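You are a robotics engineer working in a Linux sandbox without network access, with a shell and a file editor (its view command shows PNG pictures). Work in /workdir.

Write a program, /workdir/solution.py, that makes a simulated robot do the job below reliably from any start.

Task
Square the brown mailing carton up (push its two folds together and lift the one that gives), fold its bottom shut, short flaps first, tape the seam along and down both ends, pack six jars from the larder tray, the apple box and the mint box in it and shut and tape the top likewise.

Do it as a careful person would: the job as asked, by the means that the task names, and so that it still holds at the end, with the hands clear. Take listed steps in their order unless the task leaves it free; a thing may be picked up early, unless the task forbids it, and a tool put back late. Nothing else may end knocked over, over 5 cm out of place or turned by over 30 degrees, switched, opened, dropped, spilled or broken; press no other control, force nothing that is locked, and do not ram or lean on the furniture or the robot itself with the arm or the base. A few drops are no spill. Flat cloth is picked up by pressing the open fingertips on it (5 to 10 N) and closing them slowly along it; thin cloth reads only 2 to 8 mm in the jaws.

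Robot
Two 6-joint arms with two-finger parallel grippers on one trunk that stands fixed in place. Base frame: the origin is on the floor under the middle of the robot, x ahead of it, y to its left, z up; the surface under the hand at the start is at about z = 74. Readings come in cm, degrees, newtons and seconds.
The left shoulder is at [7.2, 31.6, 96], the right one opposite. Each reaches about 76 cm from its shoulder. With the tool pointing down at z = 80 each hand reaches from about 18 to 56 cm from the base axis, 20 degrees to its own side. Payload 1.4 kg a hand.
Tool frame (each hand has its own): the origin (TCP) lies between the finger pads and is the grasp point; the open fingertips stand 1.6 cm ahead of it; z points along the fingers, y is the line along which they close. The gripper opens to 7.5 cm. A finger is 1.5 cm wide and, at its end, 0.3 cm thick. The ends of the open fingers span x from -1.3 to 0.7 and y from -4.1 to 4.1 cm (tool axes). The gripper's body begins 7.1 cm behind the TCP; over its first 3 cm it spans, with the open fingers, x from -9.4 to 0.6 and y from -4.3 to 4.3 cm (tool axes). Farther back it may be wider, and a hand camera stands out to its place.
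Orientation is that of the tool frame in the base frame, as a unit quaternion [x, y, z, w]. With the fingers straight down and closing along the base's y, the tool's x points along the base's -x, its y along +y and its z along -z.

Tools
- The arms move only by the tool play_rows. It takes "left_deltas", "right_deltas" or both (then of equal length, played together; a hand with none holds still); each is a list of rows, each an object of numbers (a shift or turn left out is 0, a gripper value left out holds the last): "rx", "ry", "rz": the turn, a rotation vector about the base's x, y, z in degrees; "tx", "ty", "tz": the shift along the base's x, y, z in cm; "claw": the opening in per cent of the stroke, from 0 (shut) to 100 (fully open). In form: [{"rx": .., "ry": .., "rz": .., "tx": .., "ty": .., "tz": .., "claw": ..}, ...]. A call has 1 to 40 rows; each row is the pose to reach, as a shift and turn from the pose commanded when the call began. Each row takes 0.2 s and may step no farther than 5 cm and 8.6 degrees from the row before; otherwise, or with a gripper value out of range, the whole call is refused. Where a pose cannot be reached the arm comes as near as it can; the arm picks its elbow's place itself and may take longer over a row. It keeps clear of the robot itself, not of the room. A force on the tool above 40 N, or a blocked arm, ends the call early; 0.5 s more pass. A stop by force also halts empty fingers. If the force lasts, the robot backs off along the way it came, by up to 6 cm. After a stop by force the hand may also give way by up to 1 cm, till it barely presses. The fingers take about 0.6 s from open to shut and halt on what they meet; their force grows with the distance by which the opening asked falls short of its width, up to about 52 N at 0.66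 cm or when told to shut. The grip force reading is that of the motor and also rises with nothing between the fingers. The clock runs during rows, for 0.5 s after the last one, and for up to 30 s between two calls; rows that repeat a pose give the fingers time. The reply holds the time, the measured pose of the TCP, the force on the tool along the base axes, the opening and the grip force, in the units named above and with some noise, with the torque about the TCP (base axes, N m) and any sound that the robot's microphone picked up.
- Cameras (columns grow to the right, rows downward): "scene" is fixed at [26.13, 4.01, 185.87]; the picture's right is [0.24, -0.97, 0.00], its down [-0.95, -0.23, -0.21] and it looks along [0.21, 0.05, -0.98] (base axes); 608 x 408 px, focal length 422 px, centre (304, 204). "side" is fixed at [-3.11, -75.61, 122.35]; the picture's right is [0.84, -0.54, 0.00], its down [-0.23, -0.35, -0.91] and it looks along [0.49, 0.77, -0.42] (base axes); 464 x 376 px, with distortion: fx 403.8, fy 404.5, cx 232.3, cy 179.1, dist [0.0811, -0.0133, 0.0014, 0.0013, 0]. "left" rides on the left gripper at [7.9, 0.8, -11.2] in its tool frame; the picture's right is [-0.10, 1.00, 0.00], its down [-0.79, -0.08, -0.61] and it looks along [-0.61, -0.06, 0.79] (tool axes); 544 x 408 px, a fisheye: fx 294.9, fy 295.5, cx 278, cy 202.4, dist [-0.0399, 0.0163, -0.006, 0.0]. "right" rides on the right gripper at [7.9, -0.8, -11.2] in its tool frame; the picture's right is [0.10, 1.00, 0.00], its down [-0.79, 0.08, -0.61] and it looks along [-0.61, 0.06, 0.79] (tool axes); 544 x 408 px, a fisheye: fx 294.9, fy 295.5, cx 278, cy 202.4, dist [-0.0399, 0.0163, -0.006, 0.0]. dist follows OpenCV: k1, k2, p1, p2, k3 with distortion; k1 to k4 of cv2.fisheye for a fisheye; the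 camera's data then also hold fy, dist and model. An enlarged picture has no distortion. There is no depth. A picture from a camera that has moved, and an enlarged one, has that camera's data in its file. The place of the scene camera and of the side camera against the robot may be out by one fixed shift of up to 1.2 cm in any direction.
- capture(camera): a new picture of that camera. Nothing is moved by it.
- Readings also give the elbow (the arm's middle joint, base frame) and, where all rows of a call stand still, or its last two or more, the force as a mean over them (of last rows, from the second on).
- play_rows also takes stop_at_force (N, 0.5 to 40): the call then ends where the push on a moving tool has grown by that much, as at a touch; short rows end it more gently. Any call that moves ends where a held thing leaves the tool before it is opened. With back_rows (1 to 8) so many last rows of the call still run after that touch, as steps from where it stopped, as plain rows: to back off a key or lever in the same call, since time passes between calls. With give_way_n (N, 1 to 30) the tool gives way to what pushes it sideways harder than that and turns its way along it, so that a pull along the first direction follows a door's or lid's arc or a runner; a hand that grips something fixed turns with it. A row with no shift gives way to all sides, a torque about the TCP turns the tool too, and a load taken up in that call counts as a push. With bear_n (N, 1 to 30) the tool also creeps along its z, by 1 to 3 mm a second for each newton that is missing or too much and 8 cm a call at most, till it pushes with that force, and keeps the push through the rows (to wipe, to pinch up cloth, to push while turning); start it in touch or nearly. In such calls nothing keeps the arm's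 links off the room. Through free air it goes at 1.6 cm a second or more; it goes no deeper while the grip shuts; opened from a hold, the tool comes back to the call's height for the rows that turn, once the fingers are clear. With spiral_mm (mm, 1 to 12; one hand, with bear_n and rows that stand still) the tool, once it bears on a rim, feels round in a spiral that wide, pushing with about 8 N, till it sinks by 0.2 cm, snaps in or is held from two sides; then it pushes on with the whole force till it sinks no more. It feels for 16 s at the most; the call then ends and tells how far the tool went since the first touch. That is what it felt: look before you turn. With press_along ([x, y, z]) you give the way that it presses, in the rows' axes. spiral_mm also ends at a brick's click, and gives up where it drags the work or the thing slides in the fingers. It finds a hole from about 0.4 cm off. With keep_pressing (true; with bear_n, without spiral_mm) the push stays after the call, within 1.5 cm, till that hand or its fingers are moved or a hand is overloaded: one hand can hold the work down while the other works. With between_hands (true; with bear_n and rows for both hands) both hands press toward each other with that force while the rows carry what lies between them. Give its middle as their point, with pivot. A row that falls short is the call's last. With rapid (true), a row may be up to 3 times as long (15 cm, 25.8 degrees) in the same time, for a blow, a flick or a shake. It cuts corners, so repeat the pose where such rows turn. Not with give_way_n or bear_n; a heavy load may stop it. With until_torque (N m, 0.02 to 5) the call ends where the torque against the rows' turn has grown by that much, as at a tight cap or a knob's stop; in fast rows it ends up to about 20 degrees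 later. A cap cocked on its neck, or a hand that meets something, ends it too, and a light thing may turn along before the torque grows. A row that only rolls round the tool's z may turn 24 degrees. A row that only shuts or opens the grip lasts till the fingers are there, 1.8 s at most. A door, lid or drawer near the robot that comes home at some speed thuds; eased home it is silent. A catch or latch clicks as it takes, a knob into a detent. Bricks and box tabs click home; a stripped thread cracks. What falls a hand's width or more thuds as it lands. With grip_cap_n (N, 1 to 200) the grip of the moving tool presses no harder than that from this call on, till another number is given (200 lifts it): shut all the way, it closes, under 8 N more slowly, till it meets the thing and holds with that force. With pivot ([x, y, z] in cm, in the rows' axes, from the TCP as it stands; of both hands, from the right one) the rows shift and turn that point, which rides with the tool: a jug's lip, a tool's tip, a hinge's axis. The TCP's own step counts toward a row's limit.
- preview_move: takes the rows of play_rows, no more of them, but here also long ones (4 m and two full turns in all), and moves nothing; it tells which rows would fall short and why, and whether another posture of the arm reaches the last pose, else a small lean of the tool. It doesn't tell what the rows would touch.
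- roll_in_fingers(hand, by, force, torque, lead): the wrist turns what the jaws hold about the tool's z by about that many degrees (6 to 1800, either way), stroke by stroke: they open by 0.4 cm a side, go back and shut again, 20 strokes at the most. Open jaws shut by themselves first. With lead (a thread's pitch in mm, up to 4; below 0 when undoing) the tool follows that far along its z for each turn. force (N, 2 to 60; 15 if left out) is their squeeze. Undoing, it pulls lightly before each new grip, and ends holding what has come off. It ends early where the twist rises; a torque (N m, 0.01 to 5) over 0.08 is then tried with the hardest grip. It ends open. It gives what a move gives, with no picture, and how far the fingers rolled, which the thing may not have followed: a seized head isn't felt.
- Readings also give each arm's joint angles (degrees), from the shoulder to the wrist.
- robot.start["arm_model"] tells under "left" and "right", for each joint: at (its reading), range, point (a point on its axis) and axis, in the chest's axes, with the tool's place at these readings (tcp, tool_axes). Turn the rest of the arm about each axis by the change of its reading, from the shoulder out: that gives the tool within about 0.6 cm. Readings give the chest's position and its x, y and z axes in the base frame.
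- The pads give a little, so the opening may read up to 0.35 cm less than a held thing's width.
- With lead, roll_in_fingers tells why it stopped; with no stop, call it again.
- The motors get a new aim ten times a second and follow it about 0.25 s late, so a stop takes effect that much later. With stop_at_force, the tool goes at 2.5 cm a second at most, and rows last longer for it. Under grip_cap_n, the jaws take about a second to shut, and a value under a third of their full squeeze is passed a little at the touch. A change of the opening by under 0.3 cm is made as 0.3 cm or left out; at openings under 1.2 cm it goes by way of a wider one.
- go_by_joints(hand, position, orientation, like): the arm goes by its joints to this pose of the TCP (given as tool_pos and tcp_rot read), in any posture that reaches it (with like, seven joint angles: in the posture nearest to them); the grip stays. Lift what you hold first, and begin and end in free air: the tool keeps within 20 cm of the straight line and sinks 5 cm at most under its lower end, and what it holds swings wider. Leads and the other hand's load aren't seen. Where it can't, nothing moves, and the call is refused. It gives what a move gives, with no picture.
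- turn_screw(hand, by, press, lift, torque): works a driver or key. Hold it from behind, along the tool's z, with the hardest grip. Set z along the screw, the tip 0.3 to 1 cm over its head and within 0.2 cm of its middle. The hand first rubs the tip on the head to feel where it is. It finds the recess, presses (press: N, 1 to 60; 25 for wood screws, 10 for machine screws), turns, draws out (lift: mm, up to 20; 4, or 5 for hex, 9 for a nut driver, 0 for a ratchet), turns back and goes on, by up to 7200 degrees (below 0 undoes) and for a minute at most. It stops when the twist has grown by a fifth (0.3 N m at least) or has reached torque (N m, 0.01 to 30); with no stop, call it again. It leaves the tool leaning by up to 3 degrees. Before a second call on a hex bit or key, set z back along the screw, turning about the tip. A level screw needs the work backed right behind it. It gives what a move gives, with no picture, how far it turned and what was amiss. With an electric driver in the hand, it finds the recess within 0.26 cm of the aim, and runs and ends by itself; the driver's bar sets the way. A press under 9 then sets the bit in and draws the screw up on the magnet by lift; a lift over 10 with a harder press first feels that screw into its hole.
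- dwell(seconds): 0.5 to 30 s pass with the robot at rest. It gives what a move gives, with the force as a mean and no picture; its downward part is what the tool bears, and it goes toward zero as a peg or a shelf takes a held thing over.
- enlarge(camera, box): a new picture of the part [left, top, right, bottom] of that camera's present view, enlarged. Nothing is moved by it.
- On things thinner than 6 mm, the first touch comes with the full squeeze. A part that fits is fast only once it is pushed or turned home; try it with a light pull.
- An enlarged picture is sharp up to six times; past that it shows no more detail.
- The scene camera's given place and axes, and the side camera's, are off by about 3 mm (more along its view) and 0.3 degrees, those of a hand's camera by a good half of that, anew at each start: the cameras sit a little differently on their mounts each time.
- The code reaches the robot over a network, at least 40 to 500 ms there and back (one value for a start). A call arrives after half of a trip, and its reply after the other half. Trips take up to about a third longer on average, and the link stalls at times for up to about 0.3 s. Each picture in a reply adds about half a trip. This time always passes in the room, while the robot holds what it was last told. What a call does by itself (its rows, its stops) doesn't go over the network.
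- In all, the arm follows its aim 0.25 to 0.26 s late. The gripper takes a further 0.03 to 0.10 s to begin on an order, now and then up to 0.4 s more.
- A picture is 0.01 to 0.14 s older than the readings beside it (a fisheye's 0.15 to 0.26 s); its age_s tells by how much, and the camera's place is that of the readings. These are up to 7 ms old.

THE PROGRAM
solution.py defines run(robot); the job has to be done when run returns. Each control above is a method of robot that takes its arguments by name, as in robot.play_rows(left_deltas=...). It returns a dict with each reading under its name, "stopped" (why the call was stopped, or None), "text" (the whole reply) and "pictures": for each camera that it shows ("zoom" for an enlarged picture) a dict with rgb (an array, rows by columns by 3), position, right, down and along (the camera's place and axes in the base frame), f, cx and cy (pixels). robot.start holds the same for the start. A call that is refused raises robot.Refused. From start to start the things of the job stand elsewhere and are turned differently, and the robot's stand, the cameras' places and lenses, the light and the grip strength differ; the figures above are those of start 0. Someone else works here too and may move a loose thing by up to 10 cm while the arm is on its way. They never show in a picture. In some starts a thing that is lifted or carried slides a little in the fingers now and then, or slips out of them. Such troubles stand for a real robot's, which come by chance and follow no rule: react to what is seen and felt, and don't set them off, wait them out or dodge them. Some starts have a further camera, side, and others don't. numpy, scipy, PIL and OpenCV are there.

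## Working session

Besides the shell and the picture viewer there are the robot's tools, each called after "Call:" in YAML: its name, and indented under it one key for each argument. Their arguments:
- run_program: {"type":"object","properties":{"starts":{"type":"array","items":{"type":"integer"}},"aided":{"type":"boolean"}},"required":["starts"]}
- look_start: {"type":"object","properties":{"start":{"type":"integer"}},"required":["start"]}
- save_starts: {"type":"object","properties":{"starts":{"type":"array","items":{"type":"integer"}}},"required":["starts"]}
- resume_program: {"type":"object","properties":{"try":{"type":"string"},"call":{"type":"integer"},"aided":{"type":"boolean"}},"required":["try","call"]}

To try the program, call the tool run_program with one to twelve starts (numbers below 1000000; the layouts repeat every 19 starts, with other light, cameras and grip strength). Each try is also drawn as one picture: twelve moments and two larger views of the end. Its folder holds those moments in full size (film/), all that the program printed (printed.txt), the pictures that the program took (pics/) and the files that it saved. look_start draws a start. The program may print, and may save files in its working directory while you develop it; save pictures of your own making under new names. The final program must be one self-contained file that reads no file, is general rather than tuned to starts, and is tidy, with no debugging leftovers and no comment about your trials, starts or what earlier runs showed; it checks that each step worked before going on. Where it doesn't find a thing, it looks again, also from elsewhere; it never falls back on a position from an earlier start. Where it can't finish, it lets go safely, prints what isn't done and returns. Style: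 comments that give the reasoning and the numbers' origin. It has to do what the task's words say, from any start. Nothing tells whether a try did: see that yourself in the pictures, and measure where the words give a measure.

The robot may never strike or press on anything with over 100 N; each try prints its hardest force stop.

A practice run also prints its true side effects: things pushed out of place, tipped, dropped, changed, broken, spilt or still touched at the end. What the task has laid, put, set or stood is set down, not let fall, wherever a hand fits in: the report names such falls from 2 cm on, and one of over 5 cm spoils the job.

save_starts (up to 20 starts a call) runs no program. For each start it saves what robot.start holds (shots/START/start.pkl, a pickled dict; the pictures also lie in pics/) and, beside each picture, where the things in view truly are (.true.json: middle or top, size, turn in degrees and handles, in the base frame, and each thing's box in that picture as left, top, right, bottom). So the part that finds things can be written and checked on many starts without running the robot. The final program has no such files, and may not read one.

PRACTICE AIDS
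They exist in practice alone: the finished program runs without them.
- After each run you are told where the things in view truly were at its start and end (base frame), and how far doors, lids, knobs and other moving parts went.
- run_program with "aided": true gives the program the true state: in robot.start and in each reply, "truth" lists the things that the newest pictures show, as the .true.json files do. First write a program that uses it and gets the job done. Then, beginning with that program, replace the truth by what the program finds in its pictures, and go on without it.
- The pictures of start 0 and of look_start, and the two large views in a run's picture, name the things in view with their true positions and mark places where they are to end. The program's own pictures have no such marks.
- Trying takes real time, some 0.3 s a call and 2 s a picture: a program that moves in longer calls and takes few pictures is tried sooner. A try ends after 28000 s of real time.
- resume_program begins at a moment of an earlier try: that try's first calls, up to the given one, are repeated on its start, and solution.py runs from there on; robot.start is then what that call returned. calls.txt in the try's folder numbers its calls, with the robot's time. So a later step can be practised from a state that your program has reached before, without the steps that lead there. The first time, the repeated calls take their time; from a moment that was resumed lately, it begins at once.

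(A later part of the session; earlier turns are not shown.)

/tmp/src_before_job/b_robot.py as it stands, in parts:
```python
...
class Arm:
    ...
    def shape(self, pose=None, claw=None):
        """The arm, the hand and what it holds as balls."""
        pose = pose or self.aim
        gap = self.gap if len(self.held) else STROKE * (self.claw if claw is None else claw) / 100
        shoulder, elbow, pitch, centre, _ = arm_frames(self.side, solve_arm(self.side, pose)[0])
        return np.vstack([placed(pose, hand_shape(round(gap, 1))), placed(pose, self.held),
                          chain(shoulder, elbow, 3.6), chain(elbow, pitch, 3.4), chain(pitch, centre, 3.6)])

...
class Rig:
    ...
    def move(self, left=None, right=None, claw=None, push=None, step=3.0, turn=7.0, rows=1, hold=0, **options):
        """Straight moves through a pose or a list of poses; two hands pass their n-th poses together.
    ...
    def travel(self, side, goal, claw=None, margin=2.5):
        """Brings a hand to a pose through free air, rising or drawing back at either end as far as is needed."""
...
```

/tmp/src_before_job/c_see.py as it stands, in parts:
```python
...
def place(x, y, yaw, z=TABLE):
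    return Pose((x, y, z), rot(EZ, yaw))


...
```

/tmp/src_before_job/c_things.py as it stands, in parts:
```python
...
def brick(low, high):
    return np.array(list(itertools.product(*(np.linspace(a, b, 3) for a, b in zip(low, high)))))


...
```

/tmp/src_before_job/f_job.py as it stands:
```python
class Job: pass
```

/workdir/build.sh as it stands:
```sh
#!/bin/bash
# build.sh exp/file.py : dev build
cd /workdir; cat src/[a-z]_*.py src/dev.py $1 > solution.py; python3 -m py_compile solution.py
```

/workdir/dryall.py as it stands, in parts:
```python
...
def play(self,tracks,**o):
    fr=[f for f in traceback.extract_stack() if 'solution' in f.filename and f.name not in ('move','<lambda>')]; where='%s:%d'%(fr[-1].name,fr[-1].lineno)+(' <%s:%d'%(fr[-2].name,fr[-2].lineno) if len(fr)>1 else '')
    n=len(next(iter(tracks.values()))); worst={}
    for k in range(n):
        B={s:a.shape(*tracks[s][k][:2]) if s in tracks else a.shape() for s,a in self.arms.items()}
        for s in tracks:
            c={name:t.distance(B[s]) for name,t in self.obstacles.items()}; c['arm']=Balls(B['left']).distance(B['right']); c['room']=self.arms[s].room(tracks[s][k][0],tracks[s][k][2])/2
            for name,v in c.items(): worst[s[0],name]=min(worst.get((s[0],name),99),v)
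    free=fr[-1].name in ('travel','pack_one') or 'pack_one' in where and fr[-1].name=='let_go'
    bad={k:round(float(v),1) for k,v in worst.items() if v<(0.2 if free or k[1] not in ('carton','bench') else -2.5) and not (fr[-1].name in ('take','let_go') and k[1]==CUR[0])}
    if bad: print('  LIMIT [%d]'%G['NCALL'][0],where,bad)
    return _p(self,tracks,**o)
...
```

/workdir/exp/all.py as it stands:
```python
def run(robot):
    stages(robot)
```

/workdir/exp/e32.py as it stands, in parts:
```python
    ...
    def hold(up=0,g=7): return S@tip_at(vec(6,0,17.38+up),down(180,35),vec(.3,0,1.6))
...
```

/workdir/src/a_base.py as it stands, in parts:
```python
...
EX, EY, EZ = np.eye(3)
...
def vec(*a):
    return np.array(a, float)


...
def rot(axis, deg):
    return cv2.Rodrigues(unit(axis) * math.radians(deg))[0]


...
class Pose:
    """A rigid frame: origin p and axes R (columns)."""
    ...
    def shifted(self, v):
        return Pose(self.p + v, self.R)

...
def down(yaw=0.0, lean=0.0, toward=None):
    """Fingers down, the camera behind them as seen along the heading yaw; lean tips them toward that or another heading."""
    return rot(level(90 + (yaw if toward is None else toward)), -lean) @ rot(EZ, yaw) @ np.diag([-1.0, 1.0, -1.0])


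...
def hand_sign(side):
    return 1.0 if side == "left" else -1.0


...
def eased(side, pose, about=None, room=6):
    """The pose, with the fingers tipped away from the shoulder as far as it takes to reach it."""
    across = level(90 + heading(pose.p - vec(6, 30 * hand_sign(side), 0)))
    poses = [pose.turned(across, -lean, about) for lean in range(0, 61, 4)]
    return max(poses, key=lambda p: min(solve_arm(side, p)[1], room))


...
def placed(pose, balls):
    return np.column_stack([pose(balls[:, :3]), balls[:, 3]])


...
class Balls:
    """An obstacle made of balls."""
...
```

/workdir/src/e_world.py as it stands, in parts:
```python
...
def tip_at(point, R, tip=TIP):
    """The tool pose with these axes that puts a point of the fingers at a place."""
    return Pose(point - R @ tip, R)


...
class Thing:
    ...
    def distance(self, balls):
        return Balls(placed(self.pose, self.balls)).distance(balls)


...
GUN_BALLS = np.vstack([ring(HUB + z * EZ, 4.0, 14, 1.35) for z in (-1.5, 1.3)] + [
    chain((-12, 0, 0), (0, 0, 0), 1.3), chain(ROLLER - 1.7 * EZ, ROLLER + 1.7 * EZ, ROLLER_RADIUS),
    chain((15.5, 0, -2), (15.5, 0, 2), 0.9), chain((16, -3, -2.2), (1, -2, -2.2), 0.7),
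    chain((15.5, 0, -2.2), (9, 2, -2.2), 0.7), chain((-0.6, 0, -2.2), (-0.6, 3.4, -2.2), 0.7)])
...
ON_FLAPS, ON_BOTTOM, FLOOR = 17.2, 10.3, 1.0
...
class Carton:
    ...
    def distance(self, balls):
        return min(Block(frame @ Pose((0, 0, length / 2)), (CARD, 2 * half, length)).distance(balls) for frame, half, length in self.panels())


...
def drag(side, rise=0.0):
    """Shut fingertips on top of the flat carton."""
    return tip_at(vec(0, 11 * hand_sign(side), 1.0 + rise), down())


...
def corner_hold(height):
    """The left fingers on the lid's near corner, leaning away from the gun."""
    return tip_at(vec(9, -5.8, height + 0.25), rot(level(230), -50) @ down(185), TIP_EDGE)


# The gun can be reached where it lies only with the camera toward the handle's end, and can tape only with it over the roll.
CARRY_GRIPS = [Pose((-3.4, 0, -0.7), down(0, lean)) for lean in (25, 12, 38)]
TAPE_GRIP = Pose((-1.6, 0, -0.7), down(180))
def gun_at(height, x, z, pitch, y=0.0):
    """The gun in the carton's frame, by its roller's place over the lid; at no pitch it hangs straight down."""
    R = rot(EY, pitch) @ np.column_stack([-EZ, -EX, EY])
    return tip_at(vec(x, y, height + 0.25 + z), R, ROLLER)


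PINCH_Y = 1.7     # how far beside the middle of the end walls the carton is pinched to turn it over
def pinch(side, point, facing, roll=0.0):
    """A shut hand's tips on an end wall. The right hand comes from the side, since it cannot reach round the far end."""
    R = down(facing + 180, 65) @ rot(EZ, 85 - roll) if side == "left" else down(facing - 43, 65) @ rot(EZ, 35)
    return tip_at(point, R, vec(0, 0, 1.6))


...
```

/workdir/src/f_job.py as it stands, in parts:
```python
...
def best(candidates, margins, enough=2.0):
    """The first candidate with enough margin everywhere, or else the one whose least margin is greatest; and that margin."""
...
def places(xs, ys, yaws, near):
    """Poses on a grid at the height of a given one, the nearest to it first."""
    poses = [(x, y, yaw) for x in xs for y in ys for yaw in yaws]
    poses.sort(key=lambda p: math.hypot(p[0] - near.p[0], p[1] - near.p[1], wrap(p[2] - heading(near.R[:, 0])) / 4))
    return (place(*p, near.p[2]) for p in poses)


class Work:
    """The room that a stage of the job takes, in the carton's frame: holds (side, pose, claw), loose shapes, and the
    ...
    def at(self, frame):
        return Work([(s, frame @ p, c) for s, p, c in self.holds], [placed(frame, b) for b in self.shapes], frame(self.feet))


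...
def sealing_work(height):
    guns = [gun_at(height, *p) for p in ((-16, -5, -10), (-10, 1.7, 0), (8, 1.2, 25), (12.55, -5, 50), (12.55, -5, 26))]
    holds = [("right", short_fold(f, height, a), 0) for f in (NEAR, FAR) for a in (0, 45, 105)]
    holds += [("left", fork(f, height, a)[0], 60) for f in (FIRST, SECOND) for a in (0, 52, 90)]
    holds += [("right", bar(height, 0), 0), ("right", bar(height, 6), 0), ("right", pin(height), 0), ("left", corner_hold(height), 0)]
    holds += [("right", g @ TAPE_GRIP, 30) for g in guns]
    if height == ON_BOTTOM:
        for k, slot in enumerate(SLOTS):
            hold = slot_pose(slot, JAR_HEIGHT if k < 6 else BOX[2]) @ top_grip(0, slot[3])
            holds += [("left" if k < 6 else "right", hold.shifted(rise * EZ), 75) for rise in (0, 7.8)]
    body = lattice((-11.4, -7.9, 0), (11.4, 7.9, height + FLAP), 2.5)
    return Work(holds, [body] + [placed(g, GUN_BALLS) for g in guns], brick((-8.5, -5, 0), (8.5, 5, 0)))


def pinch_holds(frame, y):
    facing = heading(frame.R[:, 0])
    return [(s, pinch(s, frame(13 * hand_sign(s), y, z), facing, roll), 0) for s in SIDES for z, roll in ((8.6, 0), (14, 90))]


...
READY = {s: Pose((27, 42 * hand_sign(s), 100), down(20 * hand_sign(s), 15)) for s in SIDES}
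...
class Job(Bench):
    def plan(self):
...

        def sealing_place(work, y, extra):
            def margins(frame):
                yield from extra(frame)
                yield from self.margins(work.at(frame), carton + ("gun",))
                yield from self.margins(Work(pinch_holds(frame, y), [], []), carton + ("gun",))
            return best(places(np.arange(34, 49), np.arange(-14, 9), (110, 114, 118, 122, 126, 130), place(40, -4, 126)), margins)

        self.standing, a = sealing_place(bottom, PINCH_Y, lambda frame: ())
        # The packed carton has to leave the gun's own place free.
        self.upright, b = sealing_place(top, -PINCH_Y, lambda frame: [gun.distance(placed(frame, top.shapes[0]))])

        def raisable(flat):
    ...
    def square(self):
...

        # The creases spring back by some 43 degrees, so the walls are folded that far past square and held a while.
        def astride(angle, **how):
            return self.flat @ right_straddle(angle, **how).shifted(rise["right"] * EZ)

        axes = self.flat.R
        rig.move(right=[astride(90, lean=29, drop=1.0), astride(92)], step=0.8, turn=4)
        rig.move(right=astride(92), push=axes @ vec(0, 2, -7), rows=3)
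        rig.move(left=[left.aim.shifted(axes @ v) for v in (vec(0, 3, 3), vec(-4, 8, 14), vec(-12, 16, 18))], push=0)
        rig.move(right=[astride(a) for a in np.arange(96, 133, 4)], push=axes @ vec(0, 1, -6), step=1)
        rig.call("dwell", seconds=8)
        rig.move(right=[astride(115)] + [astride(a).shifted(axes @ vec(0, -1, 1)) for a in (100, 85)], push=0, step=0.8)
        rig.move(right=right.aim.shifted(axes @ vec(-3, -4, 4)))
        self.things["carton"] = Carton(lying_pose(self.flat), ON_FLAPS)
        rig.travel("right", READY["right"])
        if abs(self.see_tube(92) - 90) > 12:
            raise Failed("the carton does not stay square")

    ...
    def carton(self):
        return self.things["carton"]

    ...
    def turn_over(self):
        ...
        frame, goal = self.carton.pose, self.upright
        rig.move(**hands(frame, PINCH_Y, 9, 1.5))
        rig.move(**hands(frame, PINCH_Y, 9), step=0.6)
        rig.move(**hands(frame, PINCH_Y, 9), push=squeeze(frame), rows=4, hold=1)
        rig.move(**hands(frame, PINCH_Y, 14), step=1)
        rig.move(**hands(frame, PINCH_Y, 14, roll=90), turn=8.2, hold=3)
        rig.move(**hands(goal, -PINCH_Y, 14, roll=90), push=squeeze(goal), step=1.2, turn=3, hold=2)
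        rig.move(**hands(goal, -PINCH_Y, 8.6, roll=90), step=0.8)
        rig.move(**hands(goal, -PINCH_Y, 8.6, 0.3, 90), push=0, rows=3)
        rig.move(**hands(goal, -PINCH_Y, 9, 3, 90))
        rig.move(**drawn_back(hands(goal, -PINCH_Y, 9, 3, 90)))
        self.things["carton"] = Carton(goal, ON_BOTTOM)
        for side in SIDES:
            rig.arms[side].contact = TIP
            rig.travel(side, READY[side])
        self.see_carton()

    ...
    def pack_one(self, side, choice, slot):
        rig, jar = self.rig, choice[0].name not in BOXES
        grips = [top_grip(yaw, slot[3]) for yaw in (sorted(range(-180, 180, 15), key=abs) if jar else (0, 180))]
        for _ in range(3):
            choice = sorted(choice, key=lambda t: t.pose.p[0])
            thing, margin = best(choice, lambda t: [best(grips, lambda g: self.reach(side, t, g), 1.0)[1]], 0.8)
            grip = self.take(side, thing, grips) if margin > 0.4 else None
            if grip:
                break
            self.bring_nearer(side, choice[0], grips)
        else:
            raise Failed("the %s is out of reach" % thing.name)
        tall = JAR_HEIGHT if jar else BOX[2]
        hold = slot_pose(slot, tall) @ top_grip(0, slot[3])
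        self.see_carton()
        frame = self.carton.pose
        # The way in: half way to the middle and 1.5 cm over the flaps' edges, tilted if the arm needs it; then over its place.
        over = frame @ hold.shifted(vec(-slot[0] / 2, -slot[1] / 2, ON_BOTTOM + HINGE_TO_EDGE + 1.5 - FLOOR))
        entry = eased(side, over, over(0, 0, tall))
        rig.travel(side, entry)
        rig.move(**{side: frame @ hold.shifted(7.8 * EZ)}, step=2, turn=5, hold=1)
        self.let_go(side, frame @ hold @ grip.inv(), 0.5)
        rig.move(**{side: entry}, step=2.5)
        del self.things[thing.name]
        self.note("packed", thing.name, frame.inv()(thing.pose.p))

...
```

```bash
cd /workdir && python3 - <<'E'
p='/workdir/src/e_world.py'; s=open(p).read()
s=s.replace("down(facing + 180, 65) @ rot(EZ, 85 - roll)","down(facing + 180, 57) @ rot(EZ, 85 - roll)")
open(p,'w').write(s)
p='/workdir/src/f_job.py'; s=open(p).read()
s=s.replace('''            holds += [("left" if k < 6 else "right", hold.shifted(rise * EZ), 75) for rise in (0, 7.8)]''','''            holds += [("left" if k < 6 else "right", hold.shifted(rise * EZ), 75) for rise in (0, 6)]''')
s=s.replace('''        def sealing_place(work, y, extra):
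            def margins(frame):
                yield from extra(frame)
                yield from self.margins(work.at(frame), carton + ("gun",))
                yield from self.margins(Work(pinch_holds(frame, y), [], []), carton + ("gun",))
            return best(places(np.arange(34, 49), np.arange(-14, 9), (110, 114, 118, 122, 126, 130), place(40, -4, 126)), margins)

        self.standing, a = sealing_place(bottom, PINCH_Y, lambda frame: ())
        # The packed carton has to leave the gun's own place free.
        self.upright, b = sealing_place(top, -PINCH_Y, lambda frame: [gun.distance(placed(frame, top.shapes[0]))])
''','''        def sealing_place(work, height, near):
            def margins(frame):
                if height == ON_BOTTOM:     # the packed carton has to leave the gun's own place free
                    yield gun.distance(placed(frame, work.shapes[0]))
                yield from self.margins(work.at(frame), carton + ("gun",))
                yield from self.margins(Work(pinch_holds(frame, PINCH_Y if height == ON_FLAPS else -PINCH_Y), [], []), carton + ("gun",))
                tool = frame @ gun_at(height, 10, 1.2, 36)
                right = np.vstack([placed(tool, GUN_BALLS), self.rig.right.shape(tool @ TAPE_GRIP, 30)])
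                yield 1.5 + Balls(right).distance(self.rig.left.shape(frame @ corner_hold(height), 0))
            return best(places(np.arange(34, 49), np.arange(-14, 9), range(110, 135, 4), near), margins)

        self.standing, a = sealing_place(bottom, ON_FLAPS, place(42, -7, 126))
        self.upright, b = sealing_place(top, ON_BOTTOM, place(39, -2, 126))
''')
s=s.replace('''        rig.move(**{side: frame @ hold.shifted(7.8 * EZ)}, step=2, turn=5, hold=1)
''','''        above = frame @ hold.shifted(7.8 * EZ)
        above = eased(side, above, above(0, 0, tall), 3)
        rig.move(**{side: above}, step=2, turn=5, hold=1)
''')
s=s.replace("for z, roll in ((8.6, 0), (14, 90))]","for z, roll in ((8.6, 0), (8.6, 80), (14, 80))]").replace("roll=90","roll=80").replace("0.3, 90)","0.3, 80)").replace("3, 90)","3, 80)")
open(p,'w').write(s)
E
./build.sh exp/all.py && time (python3 dryall.py 2 & python3 dryall.py 9; wait)
```

```text
LAYOUT 9 (34, 31.5) time 3 calls 1
[1] 0s margins 2.26 -0.02 2.2
FAILED plan there is no room on the bench to work in
LAYOUT 2 (24, 26.5) time 690 calls 306
[1] 0s margins 3.42 2.19 2.06
[6] 0s gun park 2.25
flat (39.8 -6.8 -20) lane (41.5 -10.5 -10) standing (42.0 -7.0 126) upright (40.0 -1.0 118) parking (36.0 -48.0 50) cpu 0
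  LIMIT [134] let_go:1366 <pack_one:1835 {('l', 'carton'): 0.2}
  LIMIT [135] let_go:1369 <pack_one:1835 {('l', 'carton'): 0.2}
  LIMIT [169] let_go:1365 <pack_one:1835 {('l', 'carton'): 0.2}
  LIMIT [170] let_go:1366 <pack_one:1835 {('l', 'carton'): 0.2}
  LIMIT [181] let_go:1365 <pack_one:1835 {('l', 'carton'): 0.1}
  LIMIT [182] let_go:1366 <pack_one:1835 {('l', 'carton'): 0.1}
  LIMIT [206] pack_one:1834 <pack:1845 {('r', 'carton'): 0.2}
  LIMIT [207] let_go:1362 <pack_one:1835 {('r', 'carton'): 0.2}
[217] 0s nearer [ 54.  -49.3  81.2] 1.93
real	0m11.854s
user	0m19.550s
sys	0m0.060s
```

```bash
cd /workdir && python3 - <<'E'
p='/workdir/src/f_job.py'; s=open(p).read()
s=s.replace("brick((-8.5, -5, 0), (8.5, 5, 0)))","brick((-7, -3.5, 0), (7, 3.5, 0)) * (1.25 if height == ON_FLAPS else 1))")
open(p,'w').write(s)
p='/workdir/dryall.py'; s=open(p).read()
s=s.replace("v<(0.2 if free","v<(0.0 if free")
open(p,'w').write(s)
E
./build.sh exp/all.py && time (seq 0 18 | xargs -P2 -I{} sh -c 'python3 dryall.py {} > /tmp/dry{}.txt 2>&1'); for i in $(seq 0 18); do cat /tmp/dry$i.txt | cut -c1-170; done
```

```text
LAYOUT 0 (19, 36.5) time 680 calls 304
[1] 0s margins 2.14 2.19 2.05
[6] 0s gun park 2.36
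flat (41.4 6.1 3) lane (43.0 -1.5 5) standing (42.0 -6.0 130) upright (40.0 -1.0 118) parking (26.0 -42.0 60) cpu 1
[215] 0s nearer [ 50.  -37.4  81.2] 1.75
LAYOUT 1 (29, 21.5) time 3 calls 1
[1] 0s margins 3.42 1.78 2.7
FAILED clear_gun the tape gun is out of reach
LAYOUT 2 (24, 26.5) time 690 calls 306
[1] 0s margins 3.42 2.19 2.06
[6] 0s gun park 2.25
flat (39.8 -6.8 -20) lane (41.5 -10.5 -10) standing (42.0 -7.0 126) upright (40.0 -1.0 118) parking (36.0 -48.0 50) cpu 0
[217] 0s nearer [ 54.  -49.3  81.2] 1.93
LAYOUT 3 (24, 26.5) time 702 calls 315
[1] 0s margins 3.42 2.19 3.2
[6] 0s gun park 2.81
flat (44.0 -6.1 12) lane (44.5 -12.0 10) standing (42.0 -7.0 126) upright (40.0 -1.0 118) parking (34.0 -50.0 50) cpu 0
[204] 0s nearer [ 48.  -47.3  81.2] 2.58
[226] 0s nearer [ 54.  -47.6  81.2] 2.52
LAYOUT 4 (29, 21.5) time 717 calls 325
[1] 0s margins 3.42 1.78 2.09
[6] 0s gun park 2.2
flat (44.2 -8.5 -20) lane (41.5 -15.0 10) standing (42.0 -7.0 126) upright (37.0 -4.0 114) parking (36.0 -50.0 40) cpu 1
  LIMIT [11] travel:508 <hover_flat:1453 {('l', 'room'): -13.6}
  LIMIT [13] slide:1470 <square:1500 {('l', 'room'): -13.1}
  LIMIT [14] feel:517 <slide:1471 {('l', 'room'): -12.0}
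  LIMIT [15] slide:1475 <square:1500 {('l', 'room'): -11.7}
  LIMIT [16] slide:1476 <square:1500 {('l', 'room'): -9.6}
[179] 0s nearer [56.  17.3 81. ] 2.5
  LIMIT [180] let_go:1362 <put:1373 {('l', 'tray'): -0.2}
[201] 0s nearer [56.  25.7 81. ] 2.22
  LIMIT [202] let_go:1362 <put:1373 {('l', 'tray'): -0.2}
[236] 0s nearer [ 52.  -53.7  81.2] 1.61
LAYOUT 5 (29, 41.5) time 715 calls 325
[1] 0s margins 2.55 2.19 2.45
[6] 0s gun park 1.88
flat (49.6 11.4 0) lane (49.0 1.5 -10) standing (41.0 -7.0 126) upright (40.0 -1.0 118) parking (34.0 -44.0 70) cpu 4
  LIMIT [12] travel:508 <hover_flat:1453 {('r', 'room'): -23.7}
  LIMIT [13] slide:1470 <square:1500 {('r', 'room'): -23.2}
  LIMIT [14] feel:517 <slide:1471 {('r', 'room'): -22.3}
  LIMIT [15] slide:1475 <square:1500 {('r', 'room'): -21.9}
  LIMIT [16] slide:1476 <square:1500 {('r', 'room'): -17.6}
  LIMIT [36] square:1536 <stages:2055 {('l', 'room'): -3.3}
  LIMIT [42] travel:508 <stand:1554 {('l', 'room'): -1.8}
[178] 0s nearer [58.  37.3 81. ] 2.12
  LIMIT [179] let_go:1362 <put:1373 {('l', 'tray'): -0.2}
[200] 0s nearer [54.  45.7 81. ] 1.81
  LIMIT [201] let_go:1362 <put:1373 {('l', 'tray'): -0.2}
[236] 0s nearer [ 56.  -37.3  81.2] 1.51
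LAYOUT 6 (24, 21.5) time 3 calls 1
[1] 0s margins 3.42 1.78 2.69
FAILED clear_gun the tape gun is out of reach
LAYOUT 7 (19, 26.5) time 652 calls 294
[1] 0s margins 3.42 2.19 2.49
[6] 0s gun park 2.23
flat (38.1 -4.9 -11) lane (40.0 -12.0 -10) standing (42.0 -7.0 126) upright (40.0 -1.0 118) parking (26.0 -50.0 50) cpu 1
LAYOUT 8 (14, 26.5) time 664 calls 296
[1] 0s margins 3.42 1.99 2.01
[6] 0s gun park 2.14
flat (34.8 -4.4 -3) lane (41.5 -10.5 -5) standing (42.0 -7.0 126) upright (40.0 -1.0 118) parking (28.0 -48.0 50) cpu 1
LAYOUT 9 (34, 31.5) time 748 calls 344
[1] 0s margins 2.03 1.28 2.2
[6] 0s gun park 2.5
flat (49.1 1.2 -23) lane (47.5 -6.0 0) standing (44.0 -7.0 118) upright (42.0 0.0 122) parking (38.0 -48.0 60) cpu 0
  LIMIT [11] travel:508 <hover_flat:1453 {('l', 'room'): -16.4}
  LIMIT [13] slide:1470 <square:1500 {('l', 'room'): -15.9}
  LIMIT [14] feel:517 <slide:1471 {('l', 'room'): -14.9}
  LIMIT [15] slide:1475 <square:1500 {('l', 'room'): -14.6}
  LIMIT [16] slide:1476 <square:1500 {('l', 'room'): -12.6}
  LIMIT [97] go:1701 <tape:1733 {('r', 'arm'): -2.3}
  LIMIT [98] go:1701 <settle:1711 {('r', 'arm'): -0.7}
  LIMIT [99] go:1701 <tape:1735 {('r', 'arm'): -0.7}
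  LIMIT [100] go:1701 <tape:1737 {('r', 'arm'): -0.9}
  LIMIT [102] go:1701 <tape:1743 {('r', 'arm'): -0.2}
[154] 0s nearer [58.  27.3 81. ] 1.65
  LIMIT [155] let_go:1362 <put:1373 {('l', 'tray'): -0.2}
[176] 0s nearer [56.  35.7 81. ] 2.5
  LIMIT [177] let_go:1362 <put:1373 {('l', 'tray'): -0.2}
[198] 0s nearer [58.  27.3 81. ] 2.5
  LIMIT [199] let_go:1362 <put:1373 {('l', 'tray'): -0.2}
[220] 0s nearer [56.  35.7 81. ] 2.17
  LIMIT [221] let_go:1362 <put:1373 {('l', 'tray'): -0.2}
[255] 0s nearer [ 56.  -40.9  81.2] 2.16
LAYOUT 10 (19, 31.5) time 659 calls 295
[1] 0s margins 3.42 2.19 2.27
[6] 0s gun park 2.51
flat (36.0 -2.4 -8) lane (40.0 -7.5 0) standing (42.0 -7.0 126) upright (40.0 -1.0 118) parking (24.0 -46.0 50) cpu 1
LAYOUT 11 (19, 26.5) time 654 calls 294
[1] 0s margins 3.42 2.19 2.81
[6] 0s gun park 2.96
flat (39.1 -3.2 3) lane (40.0 -12.0 5) standing (42.0 -7.0 126) upright (40.0 -1.0 118) parking (28.0 -50.0 50) cpu 1
LAYOUT 12 (19, 36.5) time 2 calls 1
[1] 0s margins 3.42 2.19 2.08
FAILED clear_gun the tape gun is out of reach
LAYOUT 13 (24, 36.5) time 3 calls 1
[1] 0s margins 2.5 2.19 2.13
FAILED clear_gun the tape gun is out of reach
LAYOUT 14 (24, 41.5) time 680 calls 305
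[1] 0s margins 2.88 1.84 2.45
[6] 0s gun park 2.5
flat (48.1 9.9 0) lane (49.0 1.5 -10) standing (41.0 -7.0 122) upright (41.0 0.0 122) parking (28.0 -42.0 60) cpu 1
  LIMIT [12] travel:508 <hover_flat:1453 {('r', 'room'): -13.5}
  LIMIT [13] slide:1470 <square:1500 {('r', 'room'): -13.0}
  LIMIT [14] feel:517 <slide:1471 {('r', 'room'): -12.0}
  LIMIT [15] slide:1475 <square:1500 {('r', 'room'): -11.6}
  LIMIT [16] slide:1476 <square:1500 {('r', 'room'): -8.1}
  LIMIT [36] square:1536 <stages:2055 {('l', 'room'): -3.3}
  LIMIT [42] travel:508 <stand:1554 {('l', 'room'): -1.8}
[190] 0s nearer [54.  45.7 81. ] 1.81
  LIMIT [191] let_go:1362 <put:1373 {('l', 'tray'): -0.2}
LAYOUT 15 (24, 41.5) time 676 calls 304
[1] 0s margins 2.1 1.84 2.21
[6] 0s gun park 2.13
flat (43.8 9.6 2) lane (44.5 1.5 15) standing (41.0 -7.0 126) upright (41.0 0.0 122) parking (34.0 -44.0 70) cpu 0
[190] 0s nearer [54.  45.7 81. ] 1.81
  LIMIT [191] let_go:1362 <put:1373 {('l', 'tray'): -0.2}
LAYOUT 16 (19, 36.5) time 667 calls 294
[1] 0s margins 2.23 2.19 2.09
[6] 0s gun park 2.0
flat (39.8 1.1 -5) lane (40.0 -1.5 10) standing (41.0 -6.0 118) upright (40.0 -1.0 118) parking (32.0 -52.0 30) cpu 1
  LIMIT [97] go:1701 <tape:1733 {('r', 'arm'): -1.2}
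LAYOUT 17 (24, 31.5) time 664 calls 296
[1] 0s margins 3.42 2.19 2.28
[6] 0s gun park 2.0
flat (45.2 -2.4 26) lane (46.0 -6.0 15) standing (42.0 -7.0 126) upright (40.0 -1.0 118) parking (36.0 -44.0 70) cpu 0
LAYOUT 18 (19, 31.5) time 665 calls 296
[1] 0s margins 3.42 2.19 2.38
[6] 0s gun park 2.04
flat (41.6 -0.7 18) lane (41.5 -6.0 15) standing (42.0 -7.0 126) upright (40.0 -1.0 118) parking (28.0 -44.0 60) cpu 0
real	2m24.768s
user	4m37.393s
sys	0m0.741s
```

```bash
cd /workdir && python3 - <<'E'
p='/workdir/src/f_job.py'; s=open(p).read()
s=s.replace('''                tool = frame @ gun_at(height, 10, 1.2, 36)
                right = np.vstack([placed(tool, GUN_BALLS), self.rig.right.shape(tool @ TAPE_GRIP, 30)])
                yield 1.5 + Balls(right).distance(self.rig.left.shape(frame @ corner_hold(height), 0))
''','''                holder = Balls(self.rig.left.shape(frame @ corner_hold(height), 0))
                for stop in ((4, 1.2, 12), (8, 1.2, 25), (10, 1.2, 36), (12.55, -5, 50)):
                    tool = frame @ gun_at(height, *stop)
                    yield 1 + holder.distance(np.vstack([placed(tool, GUN_BALLS), self.rig.right.shape(tool @ TAPE_GRIP, 30)]))
''')
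s=s.replace('''        rig.move(left=[left.aim.shifted(axes @ v) for v in (vec(0, 3, 3), vec(-4, 8, 14), vec(-12, 16, 18))], push=0)
''','''        rig.move(left=left.aim.shifted(axes @ vec(0, 3, 3)), push=0)
        rig.travel("left", READY["left"])
''')
open(p,'w').write(s)
p='/workdir/src/e_world.py'; s=open(p).read()
s=s.replace('''    """Shut fingertips on top of the flat carton."""
    return tip_at(vec(0, 11 * hand_sign(side), 1.0 + rise), down())''','''    """Shut fingertips on top of the flat carton; leaning, they reach further."""
    return tip_at(vec(-2, 11 * hand_sign(side), 1.0 + rise), down(0, 20, -30 * hand_sign(side)))''')
s=s.replace('''CARRY_GRIPS = [Pose((-3.4, 0, -0.7), down(0, lean)) for lean in (25, 12, 38)]''','''CARRY_GRIPS = [Pose((-3.4, 0, z), down(0, lean)) for z in (-0.7, 0.2) for lean in (25, 12, 38, 50)]''')
open(p,'w').write(s)
E
./build.sh exp/all.py && time (for i in 1 6 12 13 4 5 9 16; do echo $i; done | xargs -P2 -I{} sh -c 'python3 dryall.py {} > /tmp/dry{}.txt 2>&1'); for i in 1 6 12 13 4 5 9 16; do cat /tmp/dry$i.txt | grep -v "tray': -0.2\|'tray'): -0.2" | cut -c1-170; done
```

```text
LAYOUT 1 (29, 21.5) time 723 calls 326
[1] 0s margins 3.42 1.78 2.46
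[6] 0s gun park 2.73
flat (46.0 -17.8 -23) lane (46.0 -16.5 -15) standing (42.0 -7.0 126) upright (37.0 -4.0 114) parking (34.0 -54.0 40) cpu 1
[180] 0s nearer [56.  17.3 81. ] 2.5
[202] 0s nearer [56.  25.7 81. ] 2.22
[237] 0s nearer [ 54.  -49.4  81.2] 2.1
LAYOUT 6 (24, 21.5) time 711 calls 319
[1] 0s margins 3.42 1.78 2.63
[6] 0s gun park 2.13
flat (42.0 -17.1 -6) lane (41.5 -16.5 -5) standing (42.0 -7.0 126) upright (37.0 -4.0 114) parking (28.0 -50.0 30) cpu 1
[184] 0s nearer [54.  17.3 81. ] 2.43
[207] 0s nearer [ 40.  -54.3  81.2] 1.87
[230] 0s nearer [ 52.  -52.7  81.2] 1.88
LAYOUT 12 (19, 36.5) time 697 calls 301
[1] 0s margins 3.42 1.86 2.08
[6] 0s gun park 2.01
flat (36.7 -1.8 -20) lane (40.0 -4.5 5) standing (42.0 -7.0 126) upright (39.0 -2.0 118) parking (24.0 -52.0 10) cpu 2
LAYOUT 13 (24, 36.5) time 682 calls 306
[1] 0s margins 2.5 1.86 2.13
[6] 0s gun park 2.04
flat (46.8 -0.8 23) lane (47.5 -1.5 15) standing (42.0 -7.0 122) upright (39.0 -2.0 118) parking (30.0 -40.0 40) cpu 1
[191] 0s nearer [56.  38.7 81. ] 1.79
LAYOUT 4 (29, 21.5) time 715 calls 326
[1] 0s margins 3.42 1.78 2.59
[6] 0s gun park 2.14
flat (44.2 -8.5 -20) lane (44.5 -15.0 -15) standing (42.0 -7.0 126) upright (37.0 -4.0 114) parking (36.0 -50.0 40) cpu 1
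[180] 0s nearer [56.  17.3 81. ] 2.5
[202] 0s nearer [56.  25.7 81. ] 2.22
[237] 0s nearer [ 52.  -53.7  81.2] 1.61
LAYOUT 5 (29, 41.5) time 714 calls 326
[1] 0s margins 2.55 1.86 2.45
[6] 0s gun park 1.66
flat (49.6 11.4 0) lane (49.0 1.5 -10) standing (41.0 -7.0 126) upright (39.0 -2.0 118) parking (32.0 -38.0 70) cpu 5
[179] 0s nearer [58.  37.3 81. ] 2.12
[201] 0s nearer [54.  45.7 81. ] 1.81
[237] 0s nearer [ 56.  -37.3  81.2] 1.51
LAYOUT 9 (34, 31.5) time 747 calls 345
[1] 0s margins 2.03 1.28 2.43
[6] 0s gun park 2.5
flat (49.1 1.2 -23) lane (47.5 -6.0 -15) standing (44.0 -7.0 118) upright (42.0 0.0 122) parking (38.0 -48.0 60) cpu 0
  LIMIT [98] go:1703 <tape:1735 {('r', 'arm'): -2.3}
  LIMIT [99] go:1703 <settle:1713 {('r', 'arm'): -0.7}
  LIMIT [100] go:1703 <tape:1737 {('r', 'arm'): -0.7}
  LIMIT [101] go:1703 <tape:1739 {('r', 'arm'): -0.9}
  LIMIT [103] go:1703 <tape:1745 {('r', 'arm'): -0.2}
[155] 0s nearer [58.  27.3 81. ] 1.65
[177] 0s nearer [56.  35.7 81. ] 2.5
[199] 0s nearer [58.  27.3 81. ] 2.5
[221] 0s nearer [56.  35.7 81. ] 2.17
[256] 0s nearer [ 56.  -40.9  81.2] 2.16
LAYOUT 16 (19, 36.5) time 667 calls 295
[1] 0s margins 2.23 1.86 2.09
[6] 0s gun park 2.0
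flat (39.8 1.1 -5) lane (40.0 -1.5 10) standing (41.0 -6.0 118) upright (39.0 -2.0 118) parking (32.0 -52.0 30) cpu 1
  LIMIT [98] go:1703 <tape:1735 {('r', 'arm'): -1.2}
real	1m35.636s
user	3m7.948s
sys	0m0.433s
```

Call:
run_program:
  starts: [2,19,28]
  aided: true

```text
start 2: the program crashed; ended at 57 s after 40 calls; force stops 0; side effects: none; picture: runs/055_start2/film.png
truly, at the start (base frame, cm): brown mailing carton middle [42.4, 0.3, 74.2], turned -110.0 degrees; jar middle [57.4, 30.7, 77.7], turned -90.0 degrees; brown mailing carton inside top [38.4, 1.7, 81.8], turned -110.0 degrees; jar middle [57.4, 22.3, 77.7], turned -81.0 degrees; jar middle [49.5, 30.7, 77.7], turned -81.0 degrees; jar middle [49.5, 22.3, 77.7], turned -99.0 degrees; jar middle [41.6, 30.7, 77.7], turned -99.0 degrees; jar middle [41.6, 22.3, 77.7], turned -90.0 degrees; apple box middle [43.8, -51.8, 77.6], turned -102.0 degrees; mint box middle [56.1, -49.3, 77.6], turned -58.0 degrees; brown mailing carton back bottom flap middle [29.1, -10.8, 75.1], turned to 0.0 degrees (shut 90.0, open 0.0); brown mailing carton back wall middle [37.1, -13.8, 75.1], turned to 178.0 degrees (shut 90.0, open 0.0); brown mailing carton right bottom flap middle [28.2, -14.2, 74.4], turned to -0.0 degrees (shut 90.0, open 0.0); brown mailing carton right wall middle [35.9, -17.1, 74.4], turned to 2.0 degrees (shut 90.0, open 0.0); brown mailing carton back top flap middle [45.2, -16.8, 75.1], turned to 0.0 degrees (shut 90.0, open 0.0); brown mailing carton right top flap middle [43.6, -19.9, 74.4], turned to -0.0 degrees (shut 90.0, open 0.0)
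truly, at the end (base frame, cm): jar middle [57.4, 30.7, 77.7], turned -90.0 degrees; brown mailing carton inside top [38.4, 1.7, 81.8], turned -110.0 degrees; jar middle [57.4, 22.3, 77.7], turned -81.0 degrees; jar middle [49.5, 30.7, 77.7], turned -81.0 degrees; jar middle [49.5, 22.3, 77.7], turned -99.0 degrees; jar middle [41.6, 30.7, 77.7], turned -99.0 degrees; jar middle [41.6, 22.3, 77.7], turned -90.0 degrees; apple box middle [43.8, -51.8, 77.6], turned -102.0 degrees; mint box middle [56.1, -49.3, 77.6], turned -58.0 degrees
truly, parts that move: brown mailing carton back bottom flap turns from 90 (shut) to 0 (open) degrees: 0 at the start, 0 to 0 on the way, 0 at the end; brown mailing carton back wall turns from 90 (shut) to 0 (open) degrees: 178 at the start, 178 to 178 on the way, 178 at the end; brown mailing carton right bottom flap turns from 90 (shut) to 0 (open) degrees: -0 at the start, -0 to -0 on the way, -0 at the end; brown mailing carton right wall turns from 90 (shut) to 0 (open) degrees: 2 at the start, 2 to 2 on the way, 2 at the end; brown mailing carton back top flap turns from 90 (shut) to 0 (open) degrees: 0 at the start, 0 to 0 on the way, 0 at the end; brown mailing carton right top flap turns from 90 (shut) to 0 (open) degrees: -0 at the start, -0 to -0 on the way, -0 at the end; brown mailing carton front top flap turns from 90 (shut) to 0 (open) degrees: 0 at the start, 0 to 0 on the way, 0 at the end; brown mailing carton left wall turns from 90 (shut) to 0 (open) degrees: 2 at the start, 2 to 2 on the way, 2 at the end
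===== 0 survey call 0 t 0
Traceback (most recent call last):
  File "solution.py", line 2070, in run
    stages(robot)
    ~~~~~~^^^^^^^
  File "solution.py", line 2064, in stages
    if AIDED[0]: job.off=job.flat.p-(tbox()@Pose((0,-7.55,0))).p
                                     ~~~~^^
  File "solution.py", line 1962, in tbox
    t = truth('brown mailing carton')[0]
        ~~~~~~~~~~~~~~~~~~~~~~~~~~~~~^^^
IndexError: list index out of range

start 19: the program ran to its end; ended at 737 s after 337 calls; force stops 4, the hardest at 48 N; side effects: none; picture: runs/055_start19/film.png
truly, at the start (base frame, cm): brown mailing carton middle [41.0, 13.6, 74.2], turned -87.0 degrees; jar middle [36.6, 40.7, 77.7], turned -99.0 degrees; brown mailing carton inside top [36.8, 13.4, 81.8], turned -87.0 degrees; jar middle [44.5, 32.3, 77.7], turned -99.0 degrees; jar middle [52.4, 40.7, 77.7], turned -90.0 degrees; jar middle [44.5, 40.7, 77.7], turned -81.0 degrees; jar middle [52.4, 32.3, 77.7], turned -81.0 degrees; jar middle [36.6, 32.3, 77.7], turned -90.0 degrees; apple box middle [39.9, -38.1, 77.6], turned -88.0 degrees; mint box middle [54.3, -39.4, 77.6], turned -67.0 degrees; brown mailing carton back bottom flap middle [33.2, -1.8, 75.1], turned to 0.0 degrees (shut 90.0, open 0.0); brown mailing carton right bottom flap middle [33.7, -5.3, 74.4], turned to -0.0 degrees (shut 90.0, open 0.0); brown mailing carton front bottom flap middle [32.4, 13.2, 74.2], turned to 0.0 degrees (shut 90.0, open 0.0); brown mailing carton back wall middle [41.8, -1.3, 75.1], turned to 178.0 degrees (shut 90.0, open 0.0); brown mailing carton left bottom flap middle [32.6, 16.7, 74.8], turned to 0.0 degrees (shut 90.0, open 0.0); brown mailing carton right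 wall middle [42.0, -4.9, 74.4], turned to 2.0 degrees (shut 90.0, open 0.0)
truly, at the end (base frame, cm): brown mailing carton middle [44.7, 15.1, 79.0], turned -61.0 degrees; jar middle [33.6, 9.4, 77.6], turned -102.0 degrees; brown mailing carton inside top [38.0, 11.4, 74.8], turned -61.0 degrees; jar middle [41.8, 14.7, 77.6], turned 132.0 degrees; jar middle [37.1, 13.0, 77.9], turned -132.0 degrees; jar middle [34.9, 9.3, 83.4], turned 104.0 degrees; jar middle [42.6, 9.6, 77.1], turned 86.0 degrees; jar middle [36.7, 3.2, 77.2], turned 28.0 degrees; apple box middle [44.9, 10.6, 83.2], turned -59.0 degrees; mint box middle [41.2, 5.7, 80.5], turned -95.0 degrees; brown mailing carton right top flap middle [42.5, 3.0, 86.8], turned to 28.9 degrees (shut 90.0, open 0.0); brown mailing carton front top flap middle [44.7, 15.1, 87.6], turned to -1.2 degrees (shut 90.0, open 0.0); brown mailing carton back top flap middle [31.4, 7.2, 87.6], turned to -1.4 degrees (shut 90.0, open 0.0); brown mailing carton right wall middle [43.5, 1.4, 79.0], turned to 88.1 degrees (shut 90.0, open 0.0); brown mailing carton left top flap middle [34.6, 17.7, 83.0], turned to 96.0 degrees (shut 90.0, open 0.0); brown mailing carton back wall middle [31.5, 7.2, 79.0], turned to 91.9 degrees (shut 90.0, open 0.0)
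truly, parts that move: brown mailing carton back bottom flap turns from 90 (shut) to 0 (open) degrees: 0 at the start, -11.9 to 90.4 on the way, 90 at the end; brown mailing carton right bottom flap turns from 90 (shut) to 0 (open) degrees: -0 at the start, -0 to 109.1 on the way, 89.7 at the end; brown mailing carton front bottom flap turns from 90 (shut) to 0 (open) degrees: 0 at the start, -0.6 to 90.3 on the way, 90 at the end; brown mailing carton back wall turns from 90 (shut) to 0 (open) degrees: 178 at the start, 45 to 178 on the way, 91.9 at the end; brown mailing carton left bottom flap turns from 90 (shut) to 0 (open) degrees: 0 at the start, 0 to 104.8 on the way, 89.7 at the end; brown mailing carton right wall turns from 90 (shut) to 0 (open) degrees: 2 at the start, 2 to 135 on the way, 88.1 at the end; brown mailing carton left wall turns from 90 (shut) to 0 (open) degrees: 2 at the start, 2 to 101.2 on the way, 88.1 at the end; brown mailing carton left top flap turns from 90 (shut) to 0 (open) degrees: 0 at the start, 0 to 168.2 on the way, 96 at the end
'moved', array([-0.02,  0.01])) ('err', array([-0.22, -0.1 ,  0.  ]), -0.4)
[309] 675s carton moved [ 0.16 -0.22] -1.0 at [36.8 10.5] 110 flaps [96, None, -2, None] th 88.1 F [-1. -0. -1.] [-1. -1. -2.]
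  [312] play_rows STOPPED: stopped in row 4 (right hand): the force on the tool changed by as much as was asked; the 
  [315] LIMIT right room -13.9 at row 3/4 [36.62  2.16 89.02] [ 48.  71.  14. 101.  91. -10.]
  [316] LIMIT right room -5.7 at row 0/5 [36.3   2.58 91.26] [ 48.  61.  27.  94.  91. -10.]
[316] 694s packed mint box [-7.6  2.8  8.2]
CHECKPOINT 8 call 317 time 695.1
===== 9 fold call 317 t 695
  [318] LIMIT right room -3.2 at row 10/12 [41.74 -2.27 94.78] [ 53.  56.  40.  91. 122. -52.]
[319] 698s carton moved [0. 0.] 0.0 at [36.8 10.5] 110 flaps [None, -2, -1, -1] th 88.1 F [-0. -0.  0.] [2. 1. 1.]
  [321] LIMIT right room -28.4 at row 12/27 [38.86  5.26 87.59] [ 60.  78.  14.  99. 119. -43.]
  [322] LIMIT right room -38.6 at row 7/8 [39.18  4.61 93.37] [ 60.  72.  14. 106. 121. -44.]
[323] 709s carton moved [ 0.21 -1.78] 9.0 at [38.4 11.3] 119 flaps [96, 28, -1, -1] th 88.1 F [-0. -0.  0.] [-0. -0. -1.]
  [324] LIMIT right room -20.3 at row 7/9 [43.45  2.71 94.09] [ 55.  71.  14.  99. 123. -60.]
[325] 712s carton moved [0. 0.] -0.0 at [38.4 11.3] 119 flaps [96, 28, -1, -1] th 88.1 F [0. 0. 0.] [-2. -2.  0.]
  [326] LIMIT right room -14.3 at row 0/1 [43.45  2.71 92.19] [ 55.  72.  14.  97. 123. -59.]
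  [327] LIMIT right room -25.4 at row 9/27 [41.4   6.29 88.12] [ 59.  78.  14.  94. 120. -55.]
  [328] LIMIT right room -36.5 at row 7/8 [41.66  5.86 93.37] [ 59.  72.  14. 100. 123. -55.]
[329] 722s carton moved [0. 0.] -0.0 at [38.4 11.3] 119 flaps [96, 29, -1, -1] th 88.1 F [ 1. -0.  0.] [ 0. -0. -1.]
  [330] LIMIT right room -20.8 at row 0/2 [43.38  2.83 94.02] [ 55.  71.  14.  99. 123. -59.]
[331] 724s carton moved [0. 0.] -0.0 at [38.4 11.3] 119 flaps [96, 29, -1, -1] th 88.1 F [-0.  1. -1.] [0. 1. 0.]
  [332] LIMIT right room -14.9 at row 0/1 [43.38  2.83 92.12] [ 55.  73.  14.  97. 123. -59.]
  [333] LIMIT right room -25.4 at row 9/27 [41.37  6.32 88.04] [ 59.  78.  14.  94. 120. -55.]
  [334] LIMIT right room -36.5 at row 7/8 [41.66  5.86 93.37] [ 59.  72.  14. 100. 123. -55.]
[335] 735s carton moved [0. 0.] -0.0 at [38.4 11.3] 119 flaps [96, 29, -1, -1] th 88.1 F [ 0.  1. -1.] [ 0.  2. -1.]
FAILED fold a short flap does not fold
[337] T : C [44.7, 15.1, 79.0] yaw -61 tilt 90; backT=-1; backW=92; frontT=-1; leftT=96; rightT=29; rightW=88

start 28: the program ran to its end; ended at 719 s after 395 calls; force stops 2, the hardest at 48 N; side effects: none; picture: runs/055_start28/film.png
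truly, at the start (base frame, cm): jar middle [59.5, 35.7, 77.7], turned -81.0 degrees; brown mailing carton inside top [48.2, 9.7, 81.8], turned -113.0 degrees; jar middle [67.4, 27.3, 77.7], turned -81.0 degrees; jar middle [67.4, 35.7, 77.7], turned -90.0 degrees; jar middle [51.6, 27.3, 77.7], turned -90.0 degrees; jar middle [51.6, 35.7, 77.7], turned -99.0 degrees; jar middle [59.5, 27.3, 77.7], turned -99.0 degrees; apple box middle [52.4, -44.8, 77.6], turned -84.0 degrees; mint box middle [67.8, -44.9, 77.6], turned -117.0 degrees; brown mailing carton right bottom flap middle [37.3, -5.8, 74.4], turned to -0.0 degrees (shut 90.0, open 0.0); brown mailing carton back bottom flap middle [38.3, -2.4, 75.1], turned to 0.0 degrees (shut 90.0, open 0.0); brown mailing carton back wall middle [46.3, -5.8, 75.1], turned to 178.0 degrees (shut 90.0, open 0.0); brown mailing carton front bottom flap middle [44.1, 11.4, 74.2], turned to 0.0 degrees (shut 90.0, open 0.0); brown mailing carton back top flap middle [54.2, -9.1, 75.1], turned to 0.0 degrees (shut 90.0, open 0.0); brown mailing carton left bottom flap middle [45.8, 14.5, 74.8], turned to 0.0 degrees (shut 90.0, open 0.0); brown mailing carton left wall middle [53.4, 11.3, 74.8], turned to 2.0 degrees (shut 90.0, open 0.0)
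truly, at the end (base frame, cm): brown mailing carton middle [56.0, 8.5, 79.0], turned -65.0 degrees; jar middle [45.2, 3.9, 76.8], turned 115.0 degrees; brown mailing carton inside top [49.0, 5.3, 74.8], turned -65.0 degrees; jar middle [52.5, 9.8, 77.9], turned -146.0 degrees; jar middle [48.1, 13.9, 78.0], turned 147.0 degrees; jar middle [41.9, 8.9, 77.2], turned -156.0 degrees; jar middle [51.1, 4.9, 77.6], turned 151.0 degrees; jar middle [47.6, -3.5, 77.2], turned 25.0 degrees; apple box middle [51.8, -1.5, 78.3], turned -65.0 degrees; mint box middle [67.8, -44.9, 77.6], turned -117.0 degrees; red tape gun middle [38.0, -44.3, 76.9], turned 49.0 degrees; brown mailing carton left top flap middle [45.0, 14.0, 87.0], turned to 19.0 degrees (shut 90.0, open 0.0); brown mailing carton left wall middle [44.4, 15.1, 79.0], turned to 87.5 degrees (shut 90.0, open 0.0); larder tray middle [59.5, 31.6, 74.7], turned -90.0 degrees; brown mailing carton left bottom flap middle [46.2, 11.7, 74.5], turned to 89.7 degrees (shut 90.0, open 0.0)
truly, parts that move: brown mailing carton right bottom flap turns from 90 (shut) to 0 (open) degrees: -0 at the start, -0 to 109.8 on the way, 89.7 at the end; brown mailing carton back bottom flap turns from 90 (shut) to 0 (open) degrees: 0 at the start, -10.9 to 90.4 on the way, 90 at the end; brown mailing carton back wall turns from 90 (shut) to 0 (open) degrees: 178 at the start, 45 to 178 on the way, 92.5 at the end; brown mailing carton front bottom flap turns from 90 (shut) to 0 (open) degrees: 0 at the start, 0 to 90.3 on the way, 90 at the end; brown mailing carton back top flap turns from 90 (shut) to 0 (open) degrees: 0 at the start, -2.8 to 0.4 on the way, -1.5 at the end; brown mailing carton left bottom flap turns from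 90 (shut) to 0 (open) degrees: 0 at the start, 0 to 102.9 on the way, 89.7 at the end; brown mailing carton left wall turns from 90 (shut) to 0 (open) degrees: 2 at the start, 2 to 101.3 on the way, 87.5 at the end; brown mailing carton right top flap turns from 90 (shut) to 0 (open) degrees: -0 at the start, -0 to 0.9 on the way, 0.6 at the end
int box fisheye NONE 
  [362] | right hand out of reach, approached as far as the arm can: row 1 (row 1: joint 4 at its end (1 is at the shoulder); short by 1.1 cm and 1.0 degrees)
[363] 673s search mint box scene ('moved', array([-2.3 , -0.12])) ('err', array([-0.08, -0.67,  0.  ]), 0.9)
  [364] | right hand out of reach, approached as far as the arm can: row 1 (row 1: joint 4 at its end (1 is at the shoulder); short by 3.6 cm and 2.0 degrees)
[365] 674s search mint box fisheye NONE 
  [367] | right hand out of reach, approached as far as the arm can: row 1 (row 1: joint 4 at its end (1 is at the shoulder); short by 2.2 cm and 2.0 degrees)
[368] 677s search mint box scene ('moved', array([-0.01,  0.01])) ('err', array([-0.09, -0.66,  0.  ]), 0.8)
  [369] | right hand out of reach, approached as far as the arm can: row 1 (row 1: joint 4 at its end (1 is at the shoulder); short by 1.6 cm and 1.0 degrees)
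  [373] | right hand out of reach, approached as far as the arm can: row 3 (row 3: the arm can't take that pose from this posture; short by 1.7 cm and 0.0 degrees)
[375] 690s search mint box fisheye NONE 
  [377] | right hand out of reach, approached as far as the arm can: row 1 (row 1: the arm can't take that pose from this posture; short by 2.2 cm and 2.0 degrees)
[378] 692s search mint box scene ('moved', array([ 0., -0.])) ('err', array([-0.09, -0.67,  0.  ]), 0.9)
  [379] | right hand out of reach, approached as far as the arm can: row 1 (row 1: joint 4 at its end (1 is at the shoulder); short by 1.0 cm and 0.0 degrees)
  [383] | right hand out of reach, approached as far as the arm can: row 3 (row 3: joint 4 at its end (1 is at the shoulder); short by 1.5 cm and 0.0 degrees)
[385] 705s search mint box fisheye NONE 
  [387] | right hand out of reach, approached as far as the arm can: row 1 (row 1: joint 4 at its end (1 is at the shoulder); short by 2.1 cm and 2.0 degrees)
[388] 707s search mint box scene ('moved', array([-0.,  0.])) ('err', array([-0.09, -0.66,  0.  ]), 0.8)
  [389] | right hand out of reach, approached as far as the arm can: row 1 (row 1: joint 4 at its end (1 is at the shoulder); short by 1.0 cm and 1.0 degrees)
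  [393] | right hand out of reach, approached as far as the arm can: row 3 (row 3: joint 4 at its end (1 is at the shoulder); short by 1.7 cm and 0.0 degrees)
FAILED pack cannot get hold of the mint box
[395] T : C [56.0, 8.5, 79.0] yaw -65 tilt 90; leftB=90; leftT=19; leftW=88; red tape gun [38.0, -44.3, 76.9] yaw 49 tilt 0
```

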